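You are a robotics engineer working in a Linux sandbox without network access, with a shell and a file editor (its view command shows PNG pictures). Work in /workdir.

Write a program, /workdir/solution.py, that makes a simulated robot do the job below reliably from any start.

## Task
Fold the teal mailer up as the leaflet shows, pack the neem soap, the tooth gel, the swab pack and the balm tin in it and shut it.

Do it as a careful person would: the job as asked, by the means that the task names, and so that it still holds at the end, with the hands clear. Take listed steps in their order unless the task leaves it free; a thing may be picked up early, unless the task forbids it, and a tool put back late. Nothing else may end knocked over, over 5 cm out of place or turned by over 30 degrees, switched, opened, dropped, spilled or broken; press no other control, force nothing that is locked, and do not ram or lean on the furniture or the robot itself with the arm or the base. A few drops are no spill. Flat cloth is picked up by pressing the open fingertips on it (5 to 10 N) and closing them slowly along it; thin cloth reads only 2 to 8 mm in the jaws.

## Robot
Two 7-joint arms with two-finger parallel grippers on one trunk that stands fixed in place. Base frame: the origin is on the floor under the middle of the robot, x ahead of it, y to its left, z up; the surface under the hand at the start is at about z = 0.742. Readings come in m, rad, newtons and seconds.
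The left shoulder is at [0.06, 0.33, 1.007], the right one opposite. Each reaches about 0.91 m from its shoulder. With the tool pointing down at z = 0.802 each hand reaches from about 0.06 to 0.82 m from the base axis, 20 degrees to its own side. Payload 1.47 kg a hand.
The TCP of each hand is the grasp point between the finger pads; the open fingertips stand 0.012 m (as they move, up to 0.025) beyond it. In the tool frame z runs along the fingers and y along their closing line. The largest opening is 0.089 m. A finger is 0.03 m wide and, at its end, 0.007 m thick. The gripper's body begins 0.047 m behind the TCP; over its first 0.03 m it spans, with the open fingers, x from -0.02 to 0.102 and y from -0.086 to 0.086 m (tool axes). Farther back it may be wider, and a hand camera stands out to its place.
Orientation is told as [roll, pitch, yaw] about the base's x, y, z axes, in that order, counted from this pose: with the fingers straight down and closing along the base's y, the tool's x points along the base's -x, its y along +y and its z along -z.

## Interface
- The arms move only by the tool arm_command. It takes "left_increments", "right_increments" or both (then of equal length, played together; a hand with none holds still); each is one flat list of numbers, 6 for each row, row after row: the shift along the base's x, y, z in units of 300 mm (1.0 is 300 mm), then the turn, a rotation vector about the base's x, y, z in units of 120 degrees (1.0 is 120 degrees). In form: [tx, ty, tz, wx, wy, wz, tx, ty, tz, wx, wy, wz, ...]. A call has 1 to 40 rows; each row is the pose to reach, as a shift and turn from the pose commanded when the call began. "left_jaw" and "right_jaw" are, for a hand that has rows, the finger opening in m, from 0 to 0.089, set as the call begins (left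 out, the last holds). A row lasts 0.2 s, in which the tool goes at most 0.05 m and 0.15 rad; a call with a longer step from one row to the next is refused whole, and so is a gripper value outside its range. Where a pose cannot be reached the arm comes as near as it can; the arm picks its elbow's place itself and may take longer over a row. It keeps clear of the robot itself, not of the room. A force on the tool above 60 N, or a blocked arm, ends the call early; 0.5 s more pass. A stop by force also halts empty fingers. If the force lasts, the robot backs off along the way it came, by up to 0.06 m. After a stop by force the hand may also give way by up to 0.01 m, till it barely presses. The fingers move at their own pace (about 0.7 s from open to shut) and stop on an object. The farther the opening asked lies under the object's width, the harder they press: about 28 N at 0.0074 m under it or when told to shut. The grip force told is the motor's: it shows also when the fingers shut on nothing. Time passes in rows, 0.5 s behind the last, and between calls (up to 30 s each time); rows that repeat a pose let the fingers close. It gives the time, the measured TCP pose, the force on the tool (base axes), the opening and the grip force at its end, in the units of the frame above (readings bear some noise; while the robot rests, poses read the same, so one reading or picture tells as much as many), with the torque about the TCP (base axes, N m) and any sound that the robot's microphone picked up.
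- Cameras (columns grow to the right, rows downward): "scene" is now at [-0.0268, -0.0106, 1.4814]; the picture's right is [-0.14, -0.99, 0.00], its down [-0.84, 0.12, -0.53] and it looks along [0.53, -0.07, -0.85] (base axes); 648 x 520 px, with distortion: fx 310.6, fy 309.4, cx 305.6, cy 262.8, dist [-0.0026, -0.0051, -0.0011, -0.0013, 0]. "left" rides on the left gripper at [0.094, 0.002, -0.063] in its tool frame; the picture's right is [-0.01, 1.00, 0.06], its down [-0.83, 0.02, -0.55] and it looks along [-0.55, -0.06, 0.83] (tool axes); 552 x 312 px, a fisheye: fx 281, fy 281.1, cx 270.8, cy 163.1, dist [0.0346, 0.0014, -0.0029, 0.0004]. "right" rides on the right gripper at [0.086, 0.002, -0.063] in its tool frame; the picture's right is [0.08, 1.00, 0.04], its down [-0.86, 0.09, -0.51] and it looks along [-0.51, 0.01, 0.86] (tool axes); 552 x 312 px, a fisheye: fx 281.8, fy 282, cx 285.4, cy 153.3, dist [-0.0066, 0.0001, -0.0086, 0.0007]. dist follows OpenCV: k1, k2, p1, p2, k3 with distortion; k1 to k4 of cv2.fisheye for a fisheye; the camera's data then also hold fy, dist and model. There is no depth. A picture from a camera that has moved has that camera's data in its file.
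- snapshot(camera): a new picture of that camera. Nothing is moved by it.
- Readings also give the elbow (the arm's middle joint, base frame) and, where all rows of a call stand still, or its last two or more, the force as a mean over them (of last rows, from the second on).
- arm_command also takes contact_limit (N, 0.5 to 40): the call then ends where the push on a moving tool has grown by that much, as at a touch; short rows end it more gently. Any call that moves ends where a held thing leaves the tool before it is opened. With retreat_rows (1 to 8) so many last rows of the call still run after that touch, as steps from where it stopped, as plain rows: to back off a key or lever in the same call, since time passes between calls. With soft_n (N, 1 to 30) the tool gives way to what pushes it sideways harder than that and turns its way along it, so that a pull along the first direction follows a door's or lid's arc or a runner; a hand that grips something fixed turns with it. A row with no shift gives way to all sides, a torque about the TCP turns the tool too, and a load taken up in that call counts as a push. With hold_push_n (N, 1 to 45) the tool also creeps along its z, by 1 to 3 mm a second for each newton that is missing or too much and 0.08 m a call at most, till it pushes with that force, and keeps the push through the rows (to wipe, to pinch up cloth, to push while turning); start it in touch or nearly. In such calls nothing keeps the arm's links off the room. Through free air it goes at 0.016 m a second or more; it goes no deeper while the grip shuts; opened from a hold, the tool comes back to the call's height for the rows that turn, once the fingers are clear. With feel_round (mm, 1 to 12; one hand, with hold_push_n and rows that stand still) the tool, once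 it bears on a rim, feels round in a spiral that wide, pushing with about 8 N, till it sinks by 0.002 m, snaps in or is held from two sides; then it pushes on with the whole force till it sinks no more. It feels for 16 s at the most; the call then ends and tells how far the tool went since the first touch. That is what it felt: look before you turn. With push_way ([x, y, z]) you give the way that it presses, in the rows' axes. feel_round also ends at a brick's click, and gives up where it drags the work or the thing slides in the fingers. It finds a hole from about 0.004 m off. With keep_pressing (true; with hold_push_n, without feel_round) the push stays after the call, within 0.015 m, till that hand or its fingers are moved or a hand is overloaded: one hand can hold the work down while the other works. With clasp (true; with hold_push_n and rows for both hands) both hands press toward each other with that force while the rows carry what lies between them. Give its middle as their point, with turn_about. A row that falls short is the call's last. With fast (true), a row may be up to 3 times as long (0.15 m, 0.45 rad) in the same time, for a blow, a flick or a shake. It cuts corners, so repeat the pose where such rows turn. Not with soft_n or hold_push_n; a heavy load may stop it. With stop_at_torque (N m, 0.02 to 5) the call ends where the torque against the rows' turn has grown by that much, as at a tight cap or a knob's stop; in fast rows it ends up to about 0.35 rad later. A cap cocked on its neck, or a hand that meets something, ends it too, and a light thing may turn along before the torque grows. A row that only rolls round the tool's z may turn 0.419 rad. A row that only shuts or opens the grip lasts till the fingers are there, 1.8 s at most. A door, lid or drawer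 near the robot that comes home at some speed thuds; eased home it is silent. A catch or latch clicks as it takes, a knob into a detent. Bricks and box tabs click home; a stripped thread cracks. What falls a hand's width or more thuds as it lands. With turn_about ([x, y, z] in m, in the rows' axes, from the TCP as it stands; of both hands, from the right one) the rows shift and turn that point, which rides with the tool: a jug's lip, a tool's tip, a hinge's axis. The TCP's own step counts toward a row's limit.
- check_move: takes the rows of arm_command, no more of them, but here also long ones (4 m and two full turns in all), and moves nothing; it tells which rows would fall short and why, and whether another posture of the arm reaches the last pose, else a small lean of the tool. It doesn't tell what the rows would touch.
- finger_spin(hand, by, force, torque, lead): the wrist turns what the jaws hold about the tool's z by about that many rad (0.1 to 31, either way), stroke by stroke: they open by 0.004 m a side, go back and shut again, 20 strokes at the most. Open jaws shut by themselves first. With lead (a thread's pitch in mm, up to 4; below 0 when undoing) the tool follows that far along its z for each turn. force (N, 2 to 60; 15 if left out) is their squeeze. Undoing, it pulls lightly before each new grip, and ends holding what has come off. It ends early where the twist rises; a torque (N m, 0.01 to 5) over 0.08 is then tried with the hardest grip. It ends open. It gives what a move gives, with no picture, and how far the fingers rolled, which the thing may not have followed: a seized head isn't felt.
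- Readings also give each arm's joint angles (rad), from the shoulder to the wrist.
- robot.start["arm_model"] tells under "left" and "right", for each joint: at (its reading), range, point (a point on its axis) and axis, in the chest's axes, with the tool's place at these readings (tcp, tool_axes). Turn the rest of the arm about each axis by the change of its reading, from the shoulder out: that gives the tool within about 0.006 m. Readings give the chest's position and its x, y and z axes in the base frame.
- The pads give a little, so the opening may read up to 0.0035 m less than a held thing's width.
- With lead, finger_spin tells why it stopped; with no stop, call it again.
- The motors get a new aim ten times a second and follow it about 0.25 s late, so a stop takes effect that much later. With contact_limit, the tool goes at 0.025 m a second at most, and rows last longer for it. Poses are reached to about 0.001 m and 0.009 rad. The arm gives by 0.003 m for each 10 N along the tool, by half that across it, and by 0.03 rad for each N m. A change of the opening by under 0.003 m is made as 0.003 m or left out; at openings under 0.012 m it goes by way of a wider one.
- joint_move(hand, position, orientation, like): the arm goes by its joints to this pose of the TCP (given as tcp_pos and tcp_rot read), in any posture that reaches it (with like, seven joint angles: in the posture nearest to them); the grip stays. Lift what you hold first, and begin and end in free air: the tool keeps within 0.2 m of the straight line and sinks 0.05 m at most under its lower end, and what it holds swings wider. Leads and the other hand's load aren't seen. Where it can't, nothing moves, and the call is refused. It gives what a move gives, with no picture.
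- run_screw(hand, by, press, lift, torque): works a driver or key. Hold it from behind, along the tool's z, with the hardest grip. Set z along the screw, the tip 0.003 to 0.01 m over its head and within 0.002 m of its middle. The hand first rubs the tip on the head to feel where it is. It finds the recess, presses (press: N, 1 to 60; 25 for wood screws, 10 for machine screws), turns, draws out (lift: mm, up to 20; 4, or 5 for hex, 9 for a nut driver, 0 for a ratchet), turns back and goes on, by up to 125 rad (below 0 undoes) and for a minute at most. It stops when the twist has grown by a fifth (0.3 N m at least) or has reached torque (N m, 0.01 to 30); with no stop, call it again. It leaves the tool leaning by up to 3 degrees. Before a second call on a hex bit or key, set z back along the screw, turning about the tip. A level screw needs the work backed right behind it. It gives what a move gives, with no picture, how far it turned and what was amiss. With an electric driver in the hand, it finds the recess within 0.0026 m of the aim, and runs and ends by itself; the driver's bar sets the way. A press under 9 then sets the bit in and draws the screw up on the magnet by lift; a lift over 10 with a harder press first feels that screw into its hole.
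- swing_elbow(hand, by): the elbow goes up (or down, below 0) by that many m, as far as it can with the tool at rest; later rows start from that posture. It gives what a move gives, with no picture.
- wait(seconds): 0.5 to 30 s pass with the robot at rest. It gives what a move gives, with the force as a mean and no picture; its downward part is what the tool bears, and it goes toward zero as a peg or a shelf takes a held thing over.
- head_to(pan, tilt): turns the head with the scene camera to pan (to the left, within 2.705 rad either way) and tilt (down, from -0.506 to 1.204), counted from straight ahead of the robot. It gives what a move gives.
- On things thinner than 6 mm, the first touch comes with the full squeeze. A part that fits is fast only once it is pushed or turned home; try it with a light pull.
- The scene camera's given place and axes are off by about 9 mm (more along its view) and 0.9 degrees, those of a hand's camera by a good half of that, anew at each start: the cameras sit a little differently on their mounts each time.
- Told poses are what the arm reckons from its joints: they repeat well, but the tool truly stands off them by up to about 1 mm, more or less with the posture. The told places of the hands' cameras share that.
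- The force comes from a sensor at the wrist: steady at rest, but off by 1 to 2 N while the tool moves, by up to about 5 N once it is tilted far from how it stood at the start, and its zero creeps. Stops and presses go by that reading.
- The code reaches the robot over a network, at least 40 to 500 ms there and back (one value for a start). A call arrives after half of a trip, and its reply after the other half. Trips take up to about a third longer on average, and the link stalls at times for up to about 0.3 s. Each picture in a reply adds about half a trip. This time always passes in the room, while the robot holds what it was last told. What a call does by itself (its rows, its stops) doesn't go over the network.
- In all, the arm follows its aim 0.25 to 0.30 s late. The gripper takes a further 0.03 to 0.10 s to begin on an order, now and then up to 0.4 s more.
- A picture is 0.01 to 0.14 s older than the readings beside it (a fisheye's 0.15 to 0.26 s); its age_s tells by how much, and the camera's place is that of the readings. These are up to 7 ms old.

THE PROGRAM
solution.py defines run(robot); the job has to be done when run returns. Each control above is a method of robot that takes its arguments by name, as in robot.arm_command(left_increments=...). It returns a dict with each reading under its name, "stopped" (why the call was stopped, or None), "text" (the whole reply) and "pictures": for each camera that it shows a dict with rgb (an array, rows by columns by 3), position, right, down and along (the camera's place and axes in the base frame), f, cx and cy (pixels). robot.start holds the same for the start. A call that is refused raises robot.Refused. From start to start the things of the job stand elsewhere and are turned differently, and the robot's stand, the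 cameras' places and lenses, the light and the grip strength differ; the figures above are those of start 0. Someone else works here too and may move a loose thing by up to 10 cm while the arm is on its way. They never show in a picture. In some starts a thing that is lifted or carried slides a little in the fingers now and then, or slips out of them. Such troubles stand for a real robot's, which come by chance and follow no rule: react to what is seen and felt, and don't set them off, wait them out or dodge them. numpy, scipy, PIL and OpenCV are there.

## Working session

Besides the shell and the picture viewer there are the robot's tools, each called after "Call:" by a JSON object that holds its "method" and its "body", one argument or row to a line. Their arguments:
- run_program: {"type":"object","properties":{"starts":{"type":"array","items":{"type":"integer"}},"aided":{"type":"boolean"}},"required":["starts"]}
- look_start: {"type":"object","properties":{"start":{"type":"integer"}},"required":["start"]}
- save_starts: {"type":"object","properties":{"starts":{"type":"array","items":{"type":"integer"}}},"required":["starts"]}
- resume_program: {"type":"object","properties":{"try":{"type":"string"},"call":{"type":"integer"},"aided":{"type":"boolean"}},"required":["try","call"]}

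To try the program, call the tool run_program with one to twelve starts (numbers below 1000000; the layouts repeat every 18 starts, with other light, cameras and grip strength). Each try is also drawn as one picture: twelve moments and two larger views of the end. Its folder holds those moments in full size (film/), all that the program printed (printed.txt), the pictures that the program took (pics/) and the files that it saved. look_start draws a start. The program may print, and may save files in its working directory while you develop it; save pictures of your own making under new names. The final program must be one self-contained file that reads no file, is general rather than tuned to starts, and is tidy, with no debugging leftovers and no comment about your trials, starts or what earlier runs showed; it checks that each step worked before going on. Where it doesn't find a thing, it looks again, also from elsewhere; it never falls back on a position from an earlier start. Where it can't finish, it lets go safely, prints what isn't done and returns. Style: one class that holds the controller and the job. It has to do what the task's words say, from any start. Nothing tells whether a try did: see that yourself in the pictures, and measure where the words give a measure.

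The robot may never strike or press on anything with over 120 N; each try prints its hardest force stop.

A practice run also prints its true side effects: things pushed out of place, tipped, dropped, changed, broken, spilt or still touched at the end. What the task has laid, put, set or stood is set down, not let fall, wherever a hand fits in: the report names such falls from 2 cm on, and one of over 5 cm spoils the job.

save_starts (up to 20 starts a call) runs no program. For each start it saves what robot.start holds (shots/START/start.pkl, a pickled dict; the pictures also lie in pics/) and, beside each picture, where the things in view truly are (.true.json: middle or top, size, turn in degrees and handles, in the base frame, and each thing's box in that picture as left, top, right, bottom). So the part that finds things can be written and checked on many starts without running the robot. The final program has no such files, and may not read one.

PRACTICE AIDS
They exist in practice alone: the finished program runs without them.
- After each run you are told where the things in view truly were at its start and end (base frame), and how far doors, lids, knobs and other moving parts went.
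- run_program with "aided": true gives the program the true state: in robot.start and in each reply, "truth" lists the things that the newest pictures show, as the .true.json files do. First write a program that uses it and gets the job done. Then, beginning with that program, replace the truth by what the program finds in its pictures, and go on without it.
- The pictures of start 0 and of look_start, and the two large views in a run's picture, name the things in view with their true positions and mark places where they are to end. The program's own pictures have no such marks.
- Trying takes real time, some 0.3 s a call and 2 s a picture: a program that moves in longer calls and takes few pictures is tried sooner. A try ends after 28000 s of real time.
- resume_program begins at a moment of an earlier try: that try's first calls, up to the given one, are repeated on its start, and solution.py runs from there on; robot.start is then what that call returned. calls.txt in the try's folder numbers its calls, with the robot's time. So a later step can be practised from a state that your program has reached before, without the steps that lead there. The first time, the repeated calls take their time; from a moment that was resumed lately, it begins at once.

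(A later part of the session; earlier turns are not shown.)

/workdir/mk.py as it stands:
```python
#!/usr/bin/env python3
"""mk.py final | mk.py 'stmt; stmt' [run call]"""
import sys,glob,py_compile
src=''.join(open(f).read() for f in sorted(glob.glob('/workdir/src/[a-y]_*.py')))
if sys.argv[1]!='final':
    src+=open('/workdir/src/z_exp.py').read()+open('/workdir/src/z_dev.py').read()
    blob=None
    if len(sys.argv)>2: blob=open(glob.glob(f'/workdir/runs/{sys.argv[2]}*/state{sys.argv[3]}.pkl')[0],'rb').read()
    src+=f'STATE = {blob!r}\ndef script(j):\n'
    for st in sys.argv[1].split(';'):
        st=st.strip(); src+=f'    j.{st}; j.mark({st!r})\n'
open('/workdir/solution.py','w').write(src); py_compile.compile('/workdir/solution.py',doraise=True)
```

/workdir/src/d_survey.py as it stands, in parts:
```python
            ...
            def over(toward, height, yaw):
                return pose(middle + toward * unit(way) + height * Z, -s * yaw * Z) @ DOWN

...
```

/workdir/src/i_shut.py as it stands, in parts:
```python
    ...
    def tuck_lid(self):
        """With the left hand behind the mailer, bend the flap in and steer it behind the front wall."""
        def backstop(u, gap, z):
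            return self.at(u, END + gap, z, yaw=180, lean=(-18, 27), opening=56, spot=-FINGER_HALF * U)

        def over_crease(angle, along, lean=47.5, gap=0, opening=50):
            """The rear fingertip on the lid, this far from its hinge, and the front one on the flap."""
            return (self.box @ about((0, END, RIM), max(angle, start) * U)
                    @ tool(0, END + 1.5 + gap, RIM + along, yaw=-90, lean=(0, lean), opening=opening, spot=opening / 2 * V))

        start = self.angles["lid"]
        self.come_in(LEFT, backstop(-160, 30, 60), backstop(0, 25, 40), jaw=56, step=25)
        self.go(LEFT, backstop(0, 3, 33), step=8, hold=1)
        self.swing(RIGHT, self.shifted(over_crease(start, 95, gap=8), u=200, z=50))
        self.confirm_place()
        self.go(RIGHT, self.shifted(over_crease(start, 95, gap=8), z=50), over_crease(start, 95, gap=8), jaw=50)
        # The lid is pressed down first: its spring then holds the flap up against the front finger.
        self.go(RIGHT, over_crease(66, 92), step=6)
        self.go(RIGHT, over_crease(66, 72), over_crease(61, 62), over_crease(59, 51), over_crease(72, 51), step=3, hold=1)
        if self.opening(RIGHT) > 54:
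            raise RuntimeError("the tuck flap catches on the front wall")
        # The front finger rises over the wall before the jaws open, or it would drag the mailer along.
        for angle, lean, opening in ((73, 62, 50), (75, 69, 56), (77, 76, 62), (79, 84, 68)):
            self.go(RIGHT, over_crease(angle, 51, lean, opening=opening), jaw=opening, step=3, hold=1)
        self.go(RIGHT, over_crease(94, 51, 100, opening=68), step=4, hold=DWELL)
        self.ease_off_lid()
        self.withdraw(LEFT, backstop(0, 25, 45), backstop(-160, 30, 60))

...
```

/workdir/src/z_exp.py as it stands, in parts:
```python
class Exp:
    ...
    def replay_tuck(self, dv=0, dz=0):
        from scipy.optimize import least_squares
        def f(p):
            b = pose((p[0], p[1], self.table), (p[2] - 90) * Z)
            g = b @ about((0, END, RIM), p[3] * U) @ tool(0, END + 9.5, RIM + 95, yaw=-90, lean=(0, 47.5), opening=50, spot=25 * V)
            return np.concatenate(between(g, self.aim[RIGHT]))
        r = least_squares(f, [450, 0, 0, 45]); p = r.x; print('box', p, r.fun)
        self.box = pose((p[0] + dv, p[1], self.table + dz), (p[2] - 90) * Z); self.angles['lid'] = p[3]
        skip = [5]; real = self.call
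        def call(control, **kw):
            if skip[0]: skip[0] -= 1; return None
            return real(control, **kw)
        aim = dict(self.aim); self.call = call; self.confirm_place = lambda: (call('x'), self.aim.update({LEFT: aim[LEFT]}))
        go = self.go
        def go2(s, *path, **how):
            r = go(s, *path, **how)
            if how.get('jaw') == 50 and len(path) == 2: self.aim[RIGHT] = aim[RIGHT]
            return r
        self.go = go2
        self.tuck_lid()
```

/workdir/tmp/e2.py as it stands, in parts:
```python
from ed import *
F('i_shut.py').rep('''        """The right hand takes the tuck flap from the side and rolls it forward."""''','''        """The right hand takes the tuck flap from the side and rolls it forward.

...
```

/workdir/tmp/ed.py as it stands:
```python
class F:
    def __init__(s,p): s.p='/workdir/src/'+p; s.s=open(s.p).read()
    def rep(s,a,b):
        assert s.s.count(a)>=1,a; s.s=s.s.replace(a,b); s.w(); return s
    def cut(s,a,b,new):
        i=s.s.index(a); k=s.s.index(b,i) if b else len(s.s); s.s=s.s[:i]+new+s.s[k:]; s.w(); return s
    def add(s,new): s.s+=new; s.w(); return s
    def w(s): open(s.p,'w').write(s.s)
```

```bash
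cd /workdir && cut -c1-330 runs/084_start320/log.txt; cat src/d_survey.py
```

```text
## tray(680, wings=89, flap=60, lid=2) call 680 t=1189
## __setattr__("slow", True) call 680 t=1189
box [444.5   0.3   0.6  48.5] [-0.  -0.   0.   0.1 -0.  -0. ]
681 go2:1575 arm_c R[-90.9,-38.4,119.6]F[1,0,0]w50g0 M[1,0,1]y0t0 neem[-40,29,13]y1t0 toot[-25,-24,13]y-1t0 swab[42,32,12]y0t0 balm[50,-17,11]y-1t0 BW=91 LID=47 Lbe=90 Lfe=89 Liw=87 Low=89 Lwg=90 Lwt=92 Rbe=90 TUCK=58 right hand out of reach, approached as far as the arm can: r
FAILED the right hand fell short of its aim ['    stopped = self.call("arm_command", **options)', '    return real(control, **kw)', '    try: return super().call(control, **kw)', '  File "solution.py", line 174, in call']
## end call 681 t=1190
    def find_edge(self, shot):
        """The table's near edge: the straight line along which the picture turns from dark to bright."""
        bright = self.from_above(shot, 0).sum(axis=2)
        x, y = np.meshgrid(np.arange(190.0, 600.0), np.arange(-400.0, 400.0, 8), indexing="ij")
        lines = []
        for slope in np.arange(-0.45, 0.45, 0.01):
            cells = (np.stack([y, x + slope * y], -1) - GRID[0, 0, 1::-1]) / CELL
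            strips = self.sample(bright, cells)
            rise = np.median(strips[6:] - strips[:-6], axis=1)
            lines.append((rise.max(), slope, rise))
        strongest, slope, rise = max(lines, key=lambda line: line[0])
        if strongest < 0.03:
            raise RuntimeError("the table's edge was not found")
        # The table's side shows as a second step just short of the top's own edge.
        steps = [k for k in range(rise.argmax(), min(rise.argmax() + 22, len(rise) - 1))
                 if rise[k] >= max(rise[k - 1], rise[k + 1], 0.25 * strongest)]
        return np.poly1d([slope, x[steps[-1] + 3, 0]])

    def masks(self, image, name):
        """Two guesses at a good's pixels: its colour, and all that joins this and is not table, such as glare."""
        beige = np.array([*image[self.coloured(image, BEIGE) > 0][::50], TABLE_TINT])
        table = np.median(beige[beige.sum(axis=1) >= np.median(beige.sum(axis=1))], axis=0)
        light = image.sum(axis=2, keepdims=True) / table.sum() + 0.001
        # Balanced on the table, warm colours keep clear of it; blue is told from the teal better as it is.
        balanced = image if name == SWABS else image * TABLE_TINT / table
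        own = cv2.medianBlur(self.coloured(balanced * (light > 0.16), COLOURS[name]), 3)
        labels = cv2.connectedComponents(own | (np.linalg.norm(image / light - table, axis=2) > 0.06 * table.sum()))[1]
        return own, own | cv2.erode(np.isin(labels, labels[own > 0]).astype(np.uint8), None)

    def spot_goods(self, shot, names, floor=0.0):
        """Rough poses (u along the length, origin under the middle) of the named goods that a picture shows."""
        view, inward = self.from_above(shot, floor + 13), GRID[..., 0] - self.edge(GRID[..., 1])
        goods = {}
        for name in names:
            length, width, _ = self.sizes[name]
            masks, matches = self.masks(view, name) * ((inward > -30) & (inward < 560)), []
            for mask in masks:
                for operation, size in ((cv2.MORPH_CLOSE, 5), (cv2.MORPH_OPEN, 3), (cv2.MORPH_CLOSE, 15)):
                    mask = cv2.morphologyEx(mask, operation, cv2.getStructuringElement(cv2.MORPH_ELLIPSE, (size, size)))
                for contour in cv2.findContours(mask, cv2.RETR_EXTERNAL, cv2.CHAIN_APPROX_SIMPLE)[0]:
                    middle, sides, turn = cv2.minAreaRect((contour[:, 0, ::-1] * CELL + GRID[0, 0, :2]).astype(np.float32))
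                    misfit = abs(max(sides) - length) + abs(min(sides) - width)
                    # Grain tints dark parts of the robot too, but only sparsely.
                    colour = np.sum(masks[0] & cv2.fillPoly(0 * mask, [contour], 1)) * CELL ** 2 / (length * width)
                    if misfit < 0.5 * (length + width) and colour > (0.5 if shot["name"] == "scene" else 0.03):
                        matches.append((misfit - 50 * min(colour, 1),
                                        pose((*middle, self.table + floor), (turn + 90 * (sides[1] > sides[0])) * Z)))
            if matches:
                goods[name] = min(matches, key=lambda match: match[0])[1]
        return goods

    def fit_good(self, shot, name, good, spread):
        """Refine a good's pose and size; spread gives the freedom of shift, turn and scale (percent).

        An eighth parameter takes up how far blur widens the good in the picture.
        """
        if name == TIN:
            rim = cos_sin(np.arange(0, 360, 15)).T / 2
        else:
            rim = np.array([(1, 1), (-1, 1), (-1, -1), (1, -1)]) / 2
        corners = np.array([(*corner, z) for corner in rim for z in (0, 1)])

        def unpack(x):
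            return good @ pose(x[:3], x[3:6]), self.sizes[name] * (1 + x[6] / 100 * (U + V))

        def pixels(x):
            placed, size = unpack(x)
            return self.project(shot, self.camera(shot), apply(placed, corners * size))

        def silhouette(mask):
            near, image = np.zeros((2, *mask.shape), np.uint8)
            cv2.fillConvexPoly(near, cv2.convexHull(pixels(np.zeros(7)).astype(np.int32)), 1)
            blob = cv2.findNonZero(cv2.morphologyEx(cv2.dilate(near, np.ones((41, 41))) * mask, cv2.MORPH_OPEN, None))
            if blob is not None:
                cv2.fillConvexPoly(image, cv2.convexHull(blob), 1)
            return cv2.GaussianBlur(image.astype(np.float32), (0, 0), 1)

        def trace(image, x):
            points = pixels(x)
            hull = cv2.convexHull(points.astype(np.float32), returnPoints=False)[:, 0]
            marks, normals = [], []
            for a, b in zip(hull, np.roll(hull, -1)):
                count = 1 + int(np.linalg.norm(points[b] - points[a]) / 4)
                marks += [corners[a] + (corners[b] - corners[a]) * (k + 0.5) / count for k in range(count)]
                normals += [unit(points[b] - points[a])[::-1] * (1, -1)] * count

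            def outline_at(values):
                placed, size = unpack(values)
                return self.project(shot, self.camera(shot), apply(placed, marks * size)) + values[7] * np.array(normals)

            yield image, outline_at, np.array(normals)

        fits = [self.fit(partial(trace, silhouette(mask)), np.zeros(8), np.add((*spread, 1), 0.01), (16, 12, 8, 5, 3, 3))
                for mask in self.masks(shot["rgb"], name)]
        best, share = max(fits, key=lambda fit: fit[1])
        return (*unpack(best), share)

    # ------------------------------------------------------------------ survey

    def look_for_blank(self):
        """Turn the head until it sees the flat blank, and return its rough pose."""
        for pan in (0, 0.3, -0.3):
            self.call("head_to", pan=pan, tilt=1.0)
            shot = self.snap("scene")
            box = self.search_mailer(shot)
            if self.coloured(self.from_above(shot, 0), TEAL)[self.footprint(box) > 0].mean() > 0.7:
                return box
        raise RuntimeError("the flat mailer was not found")

    def survey(self):
        """Find the table's height by touch, then the errors of the cameras and the table's edge."""
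        self.stand_back()
        self.box = self.look_for_blank()
        middle, heights, shots = apply(self.box, HUB), {}, []
        for s in HANDS:
            way = (SHOULDERS[s] - middle) * (1, 1, 0)

            def over(toward, height, yaw):
                return pose(middle + toward * unit(way) + height * Z, -s * yaw * Z) @ DOWN

            self.swing(s, over(60, 100, 40))
            self.go(s, over(60, 50, 40), jaw=0, step=15, hold=1)
            if not self.go(s, over(60, 0, 40), step=2.5, touch=4):
                raise RuntimeError("the table was not felt")
            heights[s] = self.fingertips(s)[2] + self.sag[s] - BOARD
            self.go(s, over(60, 120, 40), jaw=OPEN)
            nearer = max(40, np.linalg.norm(way) - 520)
            for view in (over(nearer, 210, 10), over(nearer + 60, 130, 90), over(nearer, 210, 175)):
                self.swing(s, view)
                self.go(s, hold=1)
                shots.append(self.snap(HANDS[s]))
            self.stand_back(s)
        shots.append(self.snap("scene"))
        if np.linalg.norm(between(self.search_mailer(shots[-1]), self.box)[0]) > 8 or np.ptp([*heights.values()]) > 2.5:
            raise RuntimeError("the blank moved while it was measured")
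        self.table = np.mean([*heights.values()])
        self.sag = {s: heights[s] - self.table for s in HANDS}
        self.aim = {s: pose(-self.sag[s] * Z) @ self.measured(s) for s in HANDS}
        self.box = self.search_mailer(shots[0])
        self.calibrate(shots)
        self.edge = self.find_edge(shots[-1])

    def locate(self, *states, hands=()):
        """Measure where the mailer is and which of some states (crease angles) it is in."""
        loose = [wall for wall in ("front", "back") if self.angles[wall] % 90]
        for _ in range(2):
            shots = [self.snap(name) for name in ("scene", *(HANDS[s] for s in hands))]

            def best(start, guesses, *others):
                fits = [self.fit_mailer(shots, start, guess) for guess in guesses]
                return min([*fits, *others], key=lambda fit: self.misfit(shots, *fit))

            expected = [{**self.angles, **state} for state in states or [{}]]
            found, anywhere = best(self.box, expected), self.search_mailer(shots[0])
            if max(map(np.linalg.norm, between(found[0], anywhere))) > 5:
                found = best(anywhere, expected, found)
            for wall in loose:
                if found[2] < 0.6:  # this wall may have been knocked
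                    found = best(anywhere, [{**found[1], wall: angle} for angle in (55, 70, 85, 95)], found)
            box, angles, share = found
            if share > 0.45:
                if hands:  # their cameras are nearer, so the head camera learns from them
                    alone = self.fit_mailer(shots[:1], box, angles)[0]
                    self.mounts["scene"][:3] += np.clip((box - alone)[:3, 3], -1, 1) @ shots[0]["pose"][:3, :3]
                self.box = box
                measured = "back", *(loose if hands else ()), *(states[0] if states else ())
                self.angles.update({name: angles[name] for name in measured})
                return
        raise RuntimeError("the mailer does not look as it should")

    def confirm_place(self):
        """Make sure that nobody has moved the mailer since it was last measured."""
        expected = self.box
        self.locate()
        shift, turn = between(expected, self.box)
        if np.linalg.norm(shift) > 8 or np.linalg.norm(turn) > 4:
            raise RuntimeError("the mailer has moved")

    def inspect(self, *states, view=None):
        """locate() with all three cameras."""
        for s in HANDS:
            self.swing(s, (view or self.lookout)(s))
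        self.move({s: [self.aim[s]] for s in HANDS}, dict.fromkeys(HANDS, OPEN), hold=2)
        self.locate(*states, hands=HANDS)
```

```bash
cd /workdir && sed -i 's/skip = \[5\]/skip = [6]/' src/z_exp.py && ./mk.py 'tray(680, wings=89, flap=60, lid=2); __setattr__("slow", True); replay_tuck()' 083_start320 33
```

```text
(no output)
```

Call:
{"method": "resume_program", "body": {
  "try": "082_start320",
  "call": 680,
  "aided": true
}}

```text
start 320: the program ran to its end; ended at 1230 s after 22 calls; force stops 0; side effects: none; picture: runs/085_start320/film.png
truly, at the start (base frame, m): teal mailer middle [0.453, -0.065, 0.732], turned -63.0 degrees; neem soap middle [0.355, -0.4, 0.741], turned -89.0 degrees; teal mailer inside top [0.457, -0.063, 0.734], turned -63.0 degrees; tooth gel middle [0.536, 0.314, 0.741], turned -144.0 degrees; swab pack middle [0.545, -0.289, 0.74], turned 166.0 degrees; balm tin middle [0.349, 0.164, 0.739], turned 13.0 degrees; teal mailer left back ear middle [0.468, 0.074, 0.732], turned to 0.0 degrees (shut 90.0, open 0.0); teal mailer left inner wall middle [0.373, 0.094, 0.732], turned to 0.0 degrees (shut 90.0, open 0.0); teal mailer left wall top middle [0.385, 0.07, 0.732], turned to 0.0 degrees (shut 90.0, open 0.0); teal mailer left outer wall middle [0.398, 0.045, 0.732], turned to -0.0 degrees (shut 90.0, open 0.0); teal mailer left lid wing middle [0.543, 0.098, 0.732], turned to 0.0 degrees (shut 90.0, open 0.0); teal mailer left front ear middle [0.333, 0.006, 0.732], turned to -0.0 degrees (shut 90.0, open 0.0); teal mailer right front ear middle [0.439, -0.204, 0.732], turned to -0.0 degrees (shut 90.0, open 0.0); teal mailer right inner wall middle [0.533, -0.224, 0.732], turned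 to 0.0 degrees (shut 90.0, open 0.0); teal mailer back wall middle [0.522, -0.03, 0.732], turned to -0.0 degrees (shut 90.0, open 0.0); teal mailer right wall top middle [0.521, -0.199, 0.732], turned to 0.0 degrees (shut 90.0, open 0.0)
truly, at the end (base frame, m): teal mailer middle [0.438, -0.002, 0.732], turned -88.0 degrees; tooth gel middle [0.415, 0.023, 0.744], turned -90.0 degrees; swab pack middle [0.472, -0.044, 0.743], turned -88.0 degrees; balm tin middle [0.426, -0.054, 0.742], turned -90.0 degrees; teal mailer right lid wing middle [0.44, -0.089, 0.8], turned to 90.5 degrees (shut 90.0, open 0.0); teal mailer right wall top middle [0.44, -0.098, 0.781], turned to 92.5 degrees (shut 90.0, open 0.0); teal mailer left lid wing middle [0.435, 0.085, 0.8], turned to 90.1 degrees (shut 90.0, open 0.0); teal mailer left wall top middle [0.435, 0.093, 0.781], turned to 92.4 degrees (shut 90.0, open 0.0); teal mailer right outer wall middle [0.441, -0.101, 0.757], turned to 89.4 degrees (shut 90.0, open 0.0); teal mailer right inner wall middle [0.44, -0.094, 0.757], turned to 86.7 degrees (shut 90.0, open 0.0); teal mailer left outer wall middle [0.435, 0.096, 0.757], turned to 89.4 degrees (shut 90.0, open 0.0); teal mailer left back ear middle [0.464, 0.094, 0.755], turned to 89.5 degrees (shut 90.0, open 0.0); teal mailer left inner wall middle [0.435, 0.089, 0.757], turned to 86.8 degrees (shut 90.0, open 0.0); teal mailer lid middle [0.449, -0.002, 0.813], turned to 50.7 degrees (shut 90.0, open 0.0); teal mailer tuck flap middle [0.39, -0.004, 0.836], turned to 59.1 degrees (shut 90.0, open 0.0); teal mailer back wall middle [0.49, -0.001, 0.757], turned to 91.2 degrees (shut 90.0, open 0.0)
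truly, parts that move: teal mailer left back ear turns from 90 (shut) to 0 (open) degrees: 0 at the start, 0 to 89.5 on the way, 89.5 at the end; teal mailer left inner wall turns from 90 (shut) to 0 (open) degrees: 0 at the start, 0 to 86.8 on the way, 86.8 at the end; teal mailer left wall top turns from 90 (shut) to 0 (open) degrees: 0 at the start, 0 to 92.4 on the way, 92.4 at the end; teal mailer left outer wall turns from 90 (shut) to 0 (open) degrees: -0 at the start, -0 to 89.4 on the way, 89.4 at the end; teal mailer left lid wing turns from 90 (shut) to 0 (open) degrees: 0 at the start, 0 to 90.2 on the way, 90.1 at the end; teal mailer left front ear turns from 90 (shut) to 0 (open) degrees: -0 at the start, -0 to -0 on the way, -0 at the end; teal mailer right front ear turns from 90 (shut) to 0 (open) degrees: -0 at the start, -0 to -0 on the way, -0 at the end; teal mailer right inner wall turns from 90 (shut) to 0 (open) degrees: 0 at the start, 0 to 86.7 on the way, 86.7 at the end
```

```bash
cd /workdir && cut -c1-170 runs/085_start320/log.txt
```

```text
## tray(680, wings=89, flap=60, lid=2) call 680 t=1189
## __setattr__("slow", True) call 680 t=1189
box [444.5   0.3   0.6  48.5] [-0.  -0.   0.   0.1 -0.  -0. ]
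681 go2:1575 arm_c R[-0.9,-55.3,81.2]F[1,0,1]w50g1 M[1,-2,1]y0t0 toot[-25,-24,13]y-1t0 balm[50,-17,11]y-1t0 BW=91 FW=90 LID=64 Lbe=90 Liw=87 Low=89 Lwg=90 Lwt=92 Riw=87 R
682 go2:1575 arm_c R[-0.2,-49.1,78.5]F[1,-2,1]w50g1 M[1,1,1]y0t0 TUCK=60
683 go2:1575 arm_c R[-0.6,-43.2,76.5]F[1,-3,2]w50g1 TUCK=68
684 go2:1575 arm_c L[-0.1,70.4,26.6]F[0,3,0]w56g0 R[-0.1,-38.1,74.0]F[1,-4,3]w51g2 M[1,3,1]y1t0 LID=66 TUCK=74
685 go2:1575 arm_c R[0.1,-34.1,74.7]F[2,-5,3]w51g2 TUCK=77
686 go2:1575 arm_c R[0.1,-30.8,76.0]F[1,-5,3]w52g3 TUCK=81
687 go2:1575 arm_c R[-0.3,-27.1,77.7]F[2,-5,3]w52g4 TUCK=85
688 go2:1575 arm_c R[-0.2,-23.5,76.7]F[2,-5,4]w53g4 LID=64 TUCK=92
689 go2:1575 arm_c R[0.1,-20.6,75.7]F[1,-5,3]w53g5 TUCK=99
690 go2:1575 arm_c R[0.1,-16.8,73.9]F[2,-5,3]w53g3 M[2,4,2]y3t1 TUCK=108
691 go2:1575 arm_c R[0.3,-18.4,68.9]F[1,-4,3]w53g3 LID=67
692 go2:1575 arm_c R[-0.2,-19.3,63.1]F[2,-5,2]w52g2 LID=71
693 go2:1575 arm_c R[-0.7,-19.3,58.9]F[1,-1,1]w50g1 LID=74 TUCK=111 stopped in row 4 (right hand): the held thing left the tool;
694 go2:1575 arm_c L[-0.1,70.7,26.2]F[-1,3,0]w56g1 R[-0.8,-18.9,58.7]F[1,-2,3]w50g1 
695 go2:1575 arm_c R[-0.1,-17.7,65.4]F[2,0,4]w51g3 M[2,-2,7]y2t6 toot[-25,-20,21]y-1t6 balm[50,-14,19]y-2t6 FW=88 TUCK=107
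696 go2:1575 arm_c R[-0.8,-21.8,65.6]F[1,0,5]w57g2 M[2,-9,8]y1t7 BW=89 TUCK=104
697 go2:1575 arm_c R[-1.4,-25.7,67.4]F[2,-1,7]w64g4 M[2,-7,1]y1t0 toot[-26,-22,13]y-2t0 balm[51,-13,11]y-1t0 LID=66 TUCK=96
698 go2:1575 arm_c R[-0.7,-30.0,66.6]F[0,0,3]w68g1 M[2,-5,1]y1t0 BW=91 FW=89 LID=72 TUCK=64
699 go2:1575 arm_c R[-0.8,-28.6,56.7]F[0,2,7]w69g2 LID=84 TUCK=59
700 go2:1575 arm_c R[-0.3,-31.3,80.2]F[1,0,1]w68g0 LID=63
701 go2:1575 arm_c R[230.2,0.7,125.2]F[1,0,0]w68g0 LID=51
702 go2:1575 arm_c L[-231.2,1.2,122.5]F[0,0,0]w56g0 
## replay_tuck() call 702 t=1230
## end call 702 t=1230
```

```bash
cd /workdir/tmp && cat > e1.py <<'EOF'
from ed import F
F('i_shut.py').rep('over_crease(66, 72), over_crease(61, 62), over_crease(59, 51), over_crease(72, 51)', 'over_crease(66, 72), over_crease(59, 62), over_crease(56, 51), over_crease(66, 51)'
).rep('''        # The front finger rises over the wall before the jaws open, or it would drag the mailer along.
        for angle, lean, opening in ((73, 62, 50), (75, 69, 56), (77, 76, 62), (79, 84, 68)):''',
'''        # The rear finger takes over.  The front one stays above the wall, or it would drag the mailer along.
        for angle, lean, opening in ((74, 63, 50), (77, 72, 56), (79, 78, 62), (81, 85, 68)):''')
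EOF
python3 e1.py; cd ..; grep -n -A8 'The lid is pressed down first' src/i_shut.py; ./mk.py 'tray(680, wings=89, flap=60, lid=2); __setattr__("slow", True); replay_tuck()' 083_start320 33
```

```text
121:        # The lid is pressed down first: its spring then holds the flap up against the front finger.
122-        self.go(RIGHT, over_crease(66, 92), step=6)
123-        self.go(RIGHT, over_crease(66, 72), over_crease(59, 62), over_crease(56, 51), over_crease(66, 51), step=3, hold=1)
124-        if self.opening(RIGHT) > 54:
125-            raise RuntimeError("the tuck flap catches on the front wall")
126-        # The rear finger takes over.  The front one stays above the wall, or it would drag the mailer along.
127-        for angle, lean, opening in ((74, 63, 50), (77, 72, 56), (79, 78, 62), (81, 85, 68)):
128-            self.go(RIGHT, over_crease(angle, 51, lean, opening=opening), jaw=opening, step=3, hold=1)
129-        self.go(RIGHT, over_crease(94, 51, 100, opening=68), step=4, hold=DWELL)
```

Call:
{"method": "resume_program", "body": {
  "try": "082_start320",
  "call": 680,
  "aided": true
}}

```text
start 320: the program ran to its end; ended at 1228 s after 21 calls; force stops 0; side effects: none; picture: runs/086_start320/film.png
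truly, at the start (base frame, m): teal mailer middle [0.453, -0.065, 0.732], turned -63.0 degrees; neem soap middle [0.355, -0.4, 0.741], turned -89.0 degrees; teal mailer inside top [0.457, -0.063, 0.734], turned -63.0 degrees; tooth gel middle [0.536, 0.314, 0.741], turned -144.0 degrees; swab pack middle [0.545, -0.289, 0.74], turned 166.0 degrees; balm tin middle [0.349, 0.164, 0.739], turned 13.0 degrees; teal mailer left back ear middle [0.468, 0.074, 0.732], turned to 0.0 degrees (shut 90.0, open 0.0); teal mailer left inner wall middle [0.373, 0.094, 0.732], turned to 0.0 degrees (shut 90.0, open 0.0); teal mailer left wall top middle [0.385, 0.07, 0.732], turned to 0.0 degrees (shut 90.0, open 0.0); teal mailer left outer wall middle [0.398, 0.045, 0.732], turned to -0.0 degrees (shut 90.0, open 0.0); teal mailer left lid wing middle [0.543, 0.098, 0.732], turned to 0.0 degrees (shut 90.0, open 0.0); teal mailer left front ear middle [0.333, 0.006, 0.732], turned to -0.0 degrees (shut 90.0, open 0.0); teal mailer right front ear middle [0.439, -0.204, 0.732], turned to -0.0 degrees (shut 90.0, open 0.0); teal mailer right inner wall middle [0.533, -0.224, 0.732], turned to 0.0 degrees (shut 90.0, open 0.0); teal mailer back wall middle [0.522, -0.03, 0.732], turned to -0.0 degrees (shut 90.0, open 0.0); teal mailer right wall top middle [0.521, -0.199, 0.732], turned to 0.0 degrees (shut 90.0, open 0.0)
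truly, at the end (base frame, m): teal mailer middle [0.445, -0.002, 0.732], turned -87.0 degrees; teal mailer inside top [0.449, -0.002, 0.734], turned -87.0 degrees; teal mailer right wall top middle [0.451, -0.097, 0.781], turned to 92.5 degrees (shut 90.0, open 0.0); teal mailer left wall top middle [0.44, 0.093, 0.781], turned to 92.4 degrees (shut 90.0, open 0.0); teal mailer right outer wall middle [0.451, -0.1, 0.757], turned to 89.4 degrees (shut 90.0, open 0.0); teal mailer right lid wing middle [0.45, -0.089, 0.764], turned to 90.5 degrees (shut 90.0, open 0.0); teal mailer right front ear middle [0.421, -0.099, 0.755], turned to 89.4 degrees (shut 90.0, open 0.0); teal mailer right inner wall middle [0.45, -0.093, 0.757], turned to 86.7 degrees (shut 90.0, open 0.0); teal mailer left outer wall middle [0.44, 0.096, 0.757], turned to 89.4 degrees (shut 90.0, open 0.0); teal mailer left back ear middle [0.47, 0.095, 0.755], turned to 89.4 degrees (shut 90.0, open 0.0); teal mailer left inner wall middle [0.44, 0.089, 0.757], turned to 86.8 degrees (shut 90.0, open 0.0); teal mailer lid middle [0.446, -0.002, 0.782], turned to 88.8 degrees (shut 90.0, open 0.0); teal mailer tuck flap middle [0.396, -0.005, 0.761], turned to 90.6 degrees (shut 90.0, open 0.0); teal mailer front wall middle [0.393, -0.005, 0.756], turned to 89.6 degrees (shut 90.0, open 0.0); teal mailer back wall middle [0.498, 0.001, 0.757], turned to 90.5 degrees (shut 90.0, open 0.0); leaflet middle [0.84, -0.071, 0.863], turned -94.0 degrees
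truly, parts that move: teal mailer left back ear turns from 90 (shut) to 0 (open) degrees: 0 at the start, 0 to 89.5 on the way, 89.4 at the end; teal mailer left inner wall turns from 90 (shut) to 0 (open) degrees: 0 at the start, 0 to 86.8 on the way, 86.8 at the end; teal mailer left wall top turns from 90 (shut) to 0 (open) degrees: 0 at the start, 0 to 92.4 on the way, 92.4 at the end; teal mailer left outer wall turns from 90 (shut) to 0 (open) degrees: -0 at the start, -0 to 89.4 on the way, 89.4 at the end; teal mailer left lid wing turns from 90 (shut) to 0 (open) degrees: 0 at the start, 0 to 90.2 on the way, 90.1 at the end; teal mailer left front ear turns from 90 (shut) to 0 (open) degrees: -0 at the start, -0 to -0 on the way, -0 at the end; teal mailer right front ear turns from 90 (shut) to 0 (open) degrees: -0 at the start, -0 to 89.4 on the way, 89.4 at the end; teal mailer right inner wall turns from 90 (shut) to 0 (open) degrees: 0 at the start, 0 to 86.7 on the way, 86.7 at the end
```

```bash
cd /workdir && d=$(ls -d runs/* | tail -1); echo $d; cut -c1-150 $d/log.txt
```

```text
runs/086_start320
## tray(680, wings=89, flap=60, lid=2) call 680 t=1189
## __setattr__("slow", True) call 680 t=1189
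box [444.5   0.3   0.6  48.5] [-0.  -0.   0.   0.1 -0.  -0. ]
681 go2:1575 arm_c R[-0.9,-55.5,81.6]F[1,0,1]w50g1 M[1,-2,1]y0t0 toot[-25,-24,13]y-1t0 balm[50,-17,11]y-1t0 BW=91 FW=90 LID=63 Lbe=90 Liw=87 Low=89 Lw
682 go2:1575 arm_c R[-0.3,-48.8,79.0]F[1,-2,2]w50g0 M[1,1,1]y0t0 TUCK=60
683 go2:1575 arm_c R[-0.7,-43.0,76.5]F[1,-3,2]w50g1 TUCK=68
684 go2:1575 arm_c L[0.2,70.1,26.2]F[0,3,0]w56g0 R[-0.1,-37.4,73.9]F[1,-4,3]w51g2 LID=66 TUCK=75
685 go2:1575 arm_c R[-0.0,-34.2,75.6]F[2,-5,3]w51g2 TUCK=77
686 go2:1575 arm_c R[-0.3,-30.1,77.8]F[2,-5,4]w52g3 M[2,3,2]y2t1 TUCK=81
687 go2:1575 arm_c R[-0.7,-25.9,80.2]F[2,-5,4]w52g3 LID=63 TUCK=85
688 go2:1575 arm_c R[-0.6,-22.3,79.8]F[2,-5,4]w53g5 TUCK=92
689 go2:1575 arm_c R[-0.2,-18.5,78.6]F[1,-5,4]w53g5 TUCK=101
690 go2:1575 arm_c R[-0.5,-15.4,77.1]F[2,-5,3]w53g3 LID=61 TUCK=108
691 go2:1575 arm_c R[-0.6,-17.1,73.6]F[1,-5,3]w52g3 
692 go2:1575 arm_c R[-0.4,-18.1,69.4]F[1,-5,3]w52g2 LID=66
693 go2:1575 arm_c R[-0.2,-19.3,65.0]F[1,-4,3]w53g3 LID=69
694 go2:1575 arm_c R[0.1,-19.8,62.9]F[1,-1,3]w53g6 TUCK=113
695 go2:1575 arm_c R[0.0,-24.4,62.5]F[2,0,3]w57g1 M[2,1,1]y2t0 LID=72 TUCK=101
696 go2:1575 arm_c L[0.2,69.3,26.3]F[0,0,0]w56g0 R[-0.6,-27.9,62.5]F[1,0,2]w63g0 LID=74
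697 go2:1575 arm_c R[-0.5,-31.7,63.7]F[1,-1,3]w69g0 LID=77 TUCK=99
698 go2:1575 arm_c R[-0.4,-32.2,53.0]F[1,-1,3]w69g0 LID=89 TUCK=91
699 go2:1575 arm_c R[-0.7,-32.6,80.6]F[1,0,0]w68g0 
700 go2:1575 arm_c R[230.0,0.5,125.1]F[1,0,0]w68g0 
701 go2:1575 arm_c L[-231.6,1.1,122.7]F[0,1,0]w56g0 
## replay_tuck() call 701 t=1228
## end call 701 t=1228
```

```bash
cd /workdir && sed -i 's/if self.opening(RIGHT) > 54:/if self.opening(RIGHT) > 55:/' src/i_shut.py; ls runs/082_start319/pics | grep scene.png | head -9 | tr '\n' ' '; cat > tmp/t30.py <<'EOF'
import cv2,glob,numpy as np,sys
F=sorted(glob.glob(f'/workdir/runs/{sys.argv[1]}/pics/*scene.png'))[1:7]
ims=[]
for f in F:
    im=cv2.imread(f)[130:340,130:490].copy(); cv2.putText(im,f.split('/')[-1][:3],(3,16),0,.55,(0,255,255),2); ims.append(im)
cv2.imwrite('/workdir/tmp/a.png',np.vstack([np.hstack(ims[i:i+2]) for i in (0,2,4)]))
EOF
python3 tmp/t30.py 082_start319
```

```text
000_scene.png 005_scene.png 043_scene.png 045_scene.png 082_scene.png 084_scene.png 119_scene.png 122_scene.png 123_scene.png 
```

View /workdir/tmp/a.png

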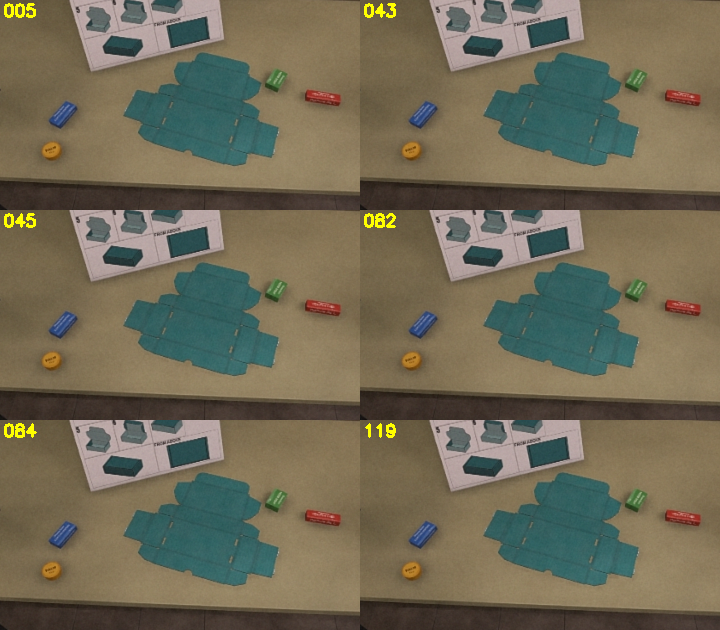

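```bash
cd /workdir && ./mk.py 'part(0,1)'; grep -h 'calib' runs/*/log.txt | sed -E 's/.*table ([0-9.]+) \[([0-9.]*)\] sag (-?[0-9.]+).*/\3/' | sort -n | uniq -c | tr '\n' ';' | cut -c1-900
```

```text
      2 -0.5;      4 -0.4;      4 -0.3;      4 -0.2;      9 -0.1;      6 -0.0;     14 0.0;     12 0.1;     15 0.2;      4 0.3;      2 0.4;      2 0.5;      1 0.6;      3 0.8;      1 0.9;
```

Call:
{"method": "run_program", "body": {
  "starts": [319],
  "aided": true
}}

```text
start 319: the program ran to its end; ended at 183 s after 95 calls; force stops 0; side effects: none; picture: runs/087_start319/film.png
truly, at the start (base frame, m): teal mailer middle [0.48, -0.024, 0.735], turned -108.0 degrees; neem soap middle [0.618, -0.244, 0.743], turned 148.0 degrees; teal mailer inside top [0.484, -0.026, 0.736], turned -108.0 degrees; tooth gel middle [0.555, -0.364, 0.743], turned -101.0 degrees; swab pack middle [0.497, 0.342, 0.742], turned -28.0 degrees; balm tin middle [0.385, 0.348, 0.743], turned -64.0 degrees; teal mailer right lid wing middle [0.593, -0.172, 0.735], turned to 0.0 degrees (shut 90.0, open 0.0); teal mailer right back ear middle [0.515, -0.16, 0.735], turned to 0.0 degrees (shut 90.0, open 0.0); teal mailer right inner wall middle [0.424, -0.194, 0.735], turned to 0.0 degrees (shut 90.0, open 0.0); teal mailer left front ear middle [0.445, 0.111, 0.735], turned to -0.0 degrees (shut 90.0, open 0.0); teal mailer right wall top middle [0.433, -0.168, 0.735], turned to 0.0 degrees (shut 90.0, open 0.0); teal mailer right outer wall middle [0.442, -0.141, 0.735], turned to 0.0 degrees (shut 90.0, open 0.0); teal mailer left inner wall middle [0.536, 0.145, 0.735], turned to 0.0 degrees (shut 90.0, open 0.0); teal mailer left wall top middle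 [0.527, 0.119, 0.735], turned to 0.0 degrees (shut 90.0, open 0.0); teal mailer left outer wall middle [0.519, 0.092, 0.735], turned to 0.0 degrees (shut 90.0, open 0.0); teal mailer lid middle [0.625, -0.072, 0.735], turned to -0.0 degrees (shut 90.0, open 0.0)
truly, at the end (base frame, m): teal mailer middle [0.48, -0.024, 0.735], turned -108.0 degrees; neem soap middle [0.618, -0.244, 0.743], turned 148.0 degrees; teal mailer inside top [0.484, -0.026, 0.736], turned -108.0 degrees; tooth gel middle [0.555, -0.364, 0.743], turned -101.0 degrees; swab pack middle [0.497, 0.342, 0.742], turned -28.0 degrees; balm tin middle [0.385, 0.348, 0.743], turned -64.0 degrees; teal mailer right inner wall middle [0.424, -0.194, 0.735], turned to -0.0 degrees (shut 90.0, open 0.0); teal mailer right wall top middle [0.433, -0.168, 0.735], turned to -0.0 degrees (shut 90.0, open 0.0); teal mailer right outer wall middle [0.442, -0.141, 0.735], turned to 0.0 degrees (shut 90.0, open 0.0); teal mailer right front ear middle [0.371, -0.112, 0.735], turned to 0.0 degrees (shut 90.0, open 0.0); teal mailer right back ear middle [0.515, -0.16, 0.735], turned to 0.0 degrees (shut 90.0, open 0.0); teal mailer left front ear middle [0.445, 0.111, 0.735], turned to -0.0 degrees (shut 90.0, open 0.0); teal mailer left inner wall middle [0.536, 0.145, 0.735], turned to 0.0 degrees (shut 90.0, open 0.0); teal mailer left wall top middle [0.527, 0.119, 0.735], turned to 0.0 degrees (shut 90.0, open 0.0); teal mailer right lid wing middle [0.593, -0.172, 0.735], turned to 0.0 degrees (shut 90.0, open 0.0); teal mailer left outer wall middle [0.519, 0.092, 0.735], turned to -0.0 degrees (shut 90.0, open 0.0)
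truly, parts that move: teal mailer right lid wing turns from 90 (shut) to 0 (open) degrees: 0 at the start, 0 to 0 on the way, 0 at the end; teal mailer right back ear turns from 90 (shut) to 0 (open) degrees: 0 at the start, 0 to 0 on the way, 0 at the end; teal mailer right inner wall turns from 90 (shut) to 0 (open) degrees: 0 at the start, 0 to 0 on the way, -0 at the end; teal mailer left front ear turns from 90 (shut) to 0 (open) degrees: -0 at the start, -0 to -0 on the way, -0 at the end; teal mailer right wall top turns from 90 (shut) to 0 (open) degrees: 0 at the start, 0 to 0 on the way, -0 at the end; teal mailer right outer wall turns from 90 (shut) to 0 (open) degrees: 0 at the start, 0 to 0 on the way, 0 at the end; teal mailer left inner wall turns from 90 (shut) to 0 (open) degrees: 0 at the start, 0 to 0 on the way, 0 at the end; teal mailer left wall top turns from 90 (shut) to 0 (open) degrees: 0 at the start, 0 to 0 on the way, 0 at the end
```

```bash
cd /workdir && d=$(ls -d runs/* | tail -1); echo $d; grep -E 'stopped|calib|##|LETGO' $d/log.txt | cut -c1-190
```

```text
runs/087_start319
7 survey:618 arm_c R[46.0,-0.8,-3.7]F[0,0,0]w0g22  stopped in row 14 (right hand): the force on the tool change
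21 survey:618 arm_c L[-22.6,-18.5,-6.2]F[0,0,0]w0g22  stopped in row 15 (left hand): the force on the tool changed
LETGO the blank moved while it was measured ['survey:630']
38 survey:618 arm_c R[45.7,-0.8,-3.7]F[0,0,0]w0g22  stopped in row 14 (right hand): the force on the tool change
52 survey:618 arm_c L[-22.2,-18.3,-6.3]F[0,0,0]w0g22  stopped in row 14 (left hand): the force on the tool changed
LETGO the blank moved while it was measured ['survey:630']
69 survey:618 arm_c R[46.1,-1.0,-3.8]F[0,0,0]w0g23  stopped in row 14 (right hand): the force on the tool change
83 survey:618 arm_c L[-22.8,-18.4,-6.3]F[-1,1,0]w0g22  stopped in row 15 (left hand): the force on the tool changed
  calib 0.9434984520123839 table 734.0 [0.733] sag 1.2 err [0.5 0.5] 0.7
## survey call 95 t=182
## part(0,1) call 95 t=182
## end call 95 t=182
```

```bash
cd /workdir/tmp && cat > e1.py <<'EOF'
from ed import F
F('d_survey.py').rep(''' > 8 or np.ptp([*heights.values()]) > 2.5:
            raise RuntimeError("the blank moved while it was measured")
''', ''' > 8:
            raise RuntimeError("the blank moved while it was measured")
        if np.ptp([*heights.values()]) > 5:
            raise RuntimeError("the hands disagree about the table's height")
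''')
EOF
python3 e1.py; cd ..; sed -n '/def raise_side/,$p' src/g_fold.py
```

```text
    def raise_side(self, s):
        """The other hand, which holds the mailer, tips it so that a finger gets under this side and lifts it."""
        def under(angle, gap=0):
            c, n = cos_sin(angle)
            return self.at(s * (SIDE + gap + 103.5 * c), -3, 1.5 + 103.5 * n, yaw=-90 * s,
                           lean=(s * np.interp(angle, (30, 80), (35, 5)), 0),
                           spot=(FINGER_HALF, 0, -np.interp(angle, (15, 40), (8, 15))))

        held = self.aim[-s]
        self.swing(s, self.beside(s, under(20)))
        self.go(-s, self.box @ about(-100 * s * U, -9 * s * V) @ np.linalg.inv(self.box) @ pose(2 * Z) @ held)
        self.go(s, under(16, 20), under(16, -3), jaw=0, step=20, hold=2)
        self.go(-s, pose(-2 * Z) @ held, step=4, hold=2)
        self.go(s, *map(under, range(20, 106, 5)), hold=2)
        self.go(s, *map(under, range(90, 39, -10)), under(40, 30))

    def astride(self, s, u, z, opening=36):
        """Jaws across a side wall, with the inner finger's pad at u."""
        return self.at(s * (u + opening / 2), -8, z, lean=(0, -6), opening=opening)

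    def roll_side(self, s):
        """Roll the inner wall over the ears with one finger, then pinch it against the outer wall."""
        def arc(bend, outer=90):
            along = np.interp(bend, (0, 90), (42, 31.5))
            u, z = (SIDE, 1.5) + WALL * cos_sin(outer + 2) + along * cos_sin(outer + bend) + 1.5 * cos_sin(outer + bend - 90)
            return self.astride(s, u + FINGER_TIP, z)

        def prop(outer, gap=0):
            u, z = (SIDE + gap, 1.5) + WALL * cos_sin(outer) + 2 * cos_sin(outer - 90)
            return self.at(s * u, -8, z, lean=(s * np.interp(outer, (55, 90), (45, 0)), -6),
                           opening=36, spot=(0, -18 * s, -7))

        bent = int(max(self.angles["top", s] + self.angles["inner", s] - 20, 0))
        if bent < 60:
            self.come_in(s, self.astride(s, 205, 62), jaw=36)
            self.go(s, *(arc(bent, outer) for outer in (42, 66, 90)), step=15, hold=2)
            self.go(s, *map(arc, [*range(bent + 10, 90, 10), 90]), hold=2)
            self.go(s, self.astride(s, 72, 46), step=5)
        else:  # it has sprung back with its inner wall level, so the outer finger has to raise it
            self.come_in(s, prop(45, 35), jaw=36)
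            self.go(s, *map(prop, range(45, 91, 5)), step=8, hold=2)
        self.go(s, self.astride(s, 73, 20), step=5, hold=2)
        # Backing off straightens a finger that friction has curled; the pinch needs it at the wall's foot.
        self.go(s, self.astride(s, 68, 24), step=5, hold=1)
        self.go(s, self.astride(s, 64, 10, 44), jaw=44, step=5, hold=1)
        for width, z in ((34, 9), (26, 9), (18, 7), (14, 6)):
            self.go(s, self.astride(s, 101 - width, z, width), jaw=width, hold=2)
        self.go(s, self.astride(s, INSIDE_U + 1, 7, 10), jaw=0, hold=4)
        self.go(s, self.astride(s, INSIDE_U, 2, 10), hold=8)
        if self.opening(s) > 13:
            raise RuntimeError(f"the {HANDS[s]} wall did not roll over")

    def fold_side(self, s):
        """Raise and roll a side wall, and press it down until its tabs click into the floor."""
        creases = [(name, s) for name in ("outer", "top", "inner")]
        states = [dict(zip(creases, state)) for state in ((90, 90, 90), (50, 58, 45), (46, 10, 0), (0, 0, 0))]
        if self.angles["outer", s]:
            self.inspect(*states)
        was_up, clicks = self.angles["outer", s] == 90, self.clicks
        self.take_front(-s)
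        if self.angles["outer", s] < 35:
            self.raise_side(s)
            self.angles.update(states[2])
        if self.angles["outer", s] < 90:
            if self.angles["outer", -s] < 90:
                self.right_back(s)
            self.roll_side(s)
            self.go(s, self.astride(s, INSIDE_U, 6.5, 10), jaw=24, hold=4)
            self.go(s, self.astride(s, INSIDE_U, 64, 10))
        else:
            self.come_in(s, self.astride(s, INSIDE_U, 80, 10))
        self.go(s, self.astride(s, INSIDE_U, 60, 10), jaw=0, hold=2)
        self.go(s, self.astride(s, INSIDE_U, 39, 10), step=3, hold=4)
        self.withdraw(s, self.astride(s, INSIDE_U, 80, 10))
        self.leave_front(-s)
        self.inspect(*states)
        if self.angles["outer", s] < 90 or not (self.clicks > clicks or was_up):
            raise RuntimeError(f"the {HANDS[s]} wall did not lock")
        self.angles.update(dict.fromkeys(["front", "back", ("front ear", s), ("back ear", s)], 90))
```

```bash
cd /workdir && grep -n 'raise RuntimeError' -B1 src/[a-y]_*.py | grep -E '\b(if|elif) ' | cut -d- -f2- | sed -E 's/ +/ /g' | cut -c1-150; grep snapshot runs/082_start320/calls.txt | awk '$2>560 && $2<760' | tr '\n' ' ' | sed 's/ s snapshot//g'; ./mk.py final; cp solution.py tmp/final_088.py
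```

```text
31- if short:
76- if self.go(s, *path, step=5, touch=6):
113- if stopped:
213- if share < 0.6:
12- if strongest < 0.03:
123- if not self.go(s, over(60, 0, 40), step=2.5, touch=4):
134- if np.linalg.norm(between(self.search_mailer(shots[-1]), self.box)[0]) > 8:
136- if np.ptp([*heights.values()]) > 5:
178- if np.linalg.norm(shift) > 8 or np.linalg.norm(turn) > 4:
14- if name not in goods:
142- if not free.any():
151- if grip is None:
45- if self.angles["front"] < 72:
63- if not 1 < self.opening(s) < 2 * BOARD:
100- if self.angles["back"] < 24:
156- if min(self.angles[ear] for ear in ears) < 65:
217- if self.opening(s) > 13:
244- if self.angles["outer", s] < 90 or not (self.clicks > clicks or was_up):
18- if self.grip_force(s) < 0.5 or share < 0.3 or np.linalg.norm(shift) > 10 or np.linalg.norm(turn) > 20:
129- if name not in self.contents(s) and name not in self.contents(-s):
20- if not 1 < self.opening(RIGHT) < 2 * BOARD:
28- if self.angles["flap"] < 45:
56- if jammed or self.angles["wing", s] < 78:
124- if self.opening(RIGHT) > 55:
138- if self.fingertips(RIGHT)[2] > self.table + RIM + 4:
166- if self.angles["lid"] < 85:
297 564.1 298 564.3 299 564.4 302 568.7 306 575.2 338 634.7 339 634.9 340 635.0 349 650.3 353 656.5 385 715.5 386 715.7 387 715.8 390 721.3 391 721.5 392 721.8 395 726.0 
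```

```bash
cd /workdir && ./mk.py final && cmp solution.py tmp/final_088.py && grep -c 'class ' solution.py && grep -n 'hands disagree\|over_crease(56\|> 55' solution.py | cut -c1-120
```

```text
1
632:            raise RuntimeError("the hands disagree about the table's height")
1430:        self.go(RIGHT, over_crease(66, 72), over_crease(59, 62), over_crease(56, 51), over_crease(66, 51), step=3, 
1431:        if self.opening(RIGHT) > 55:
```

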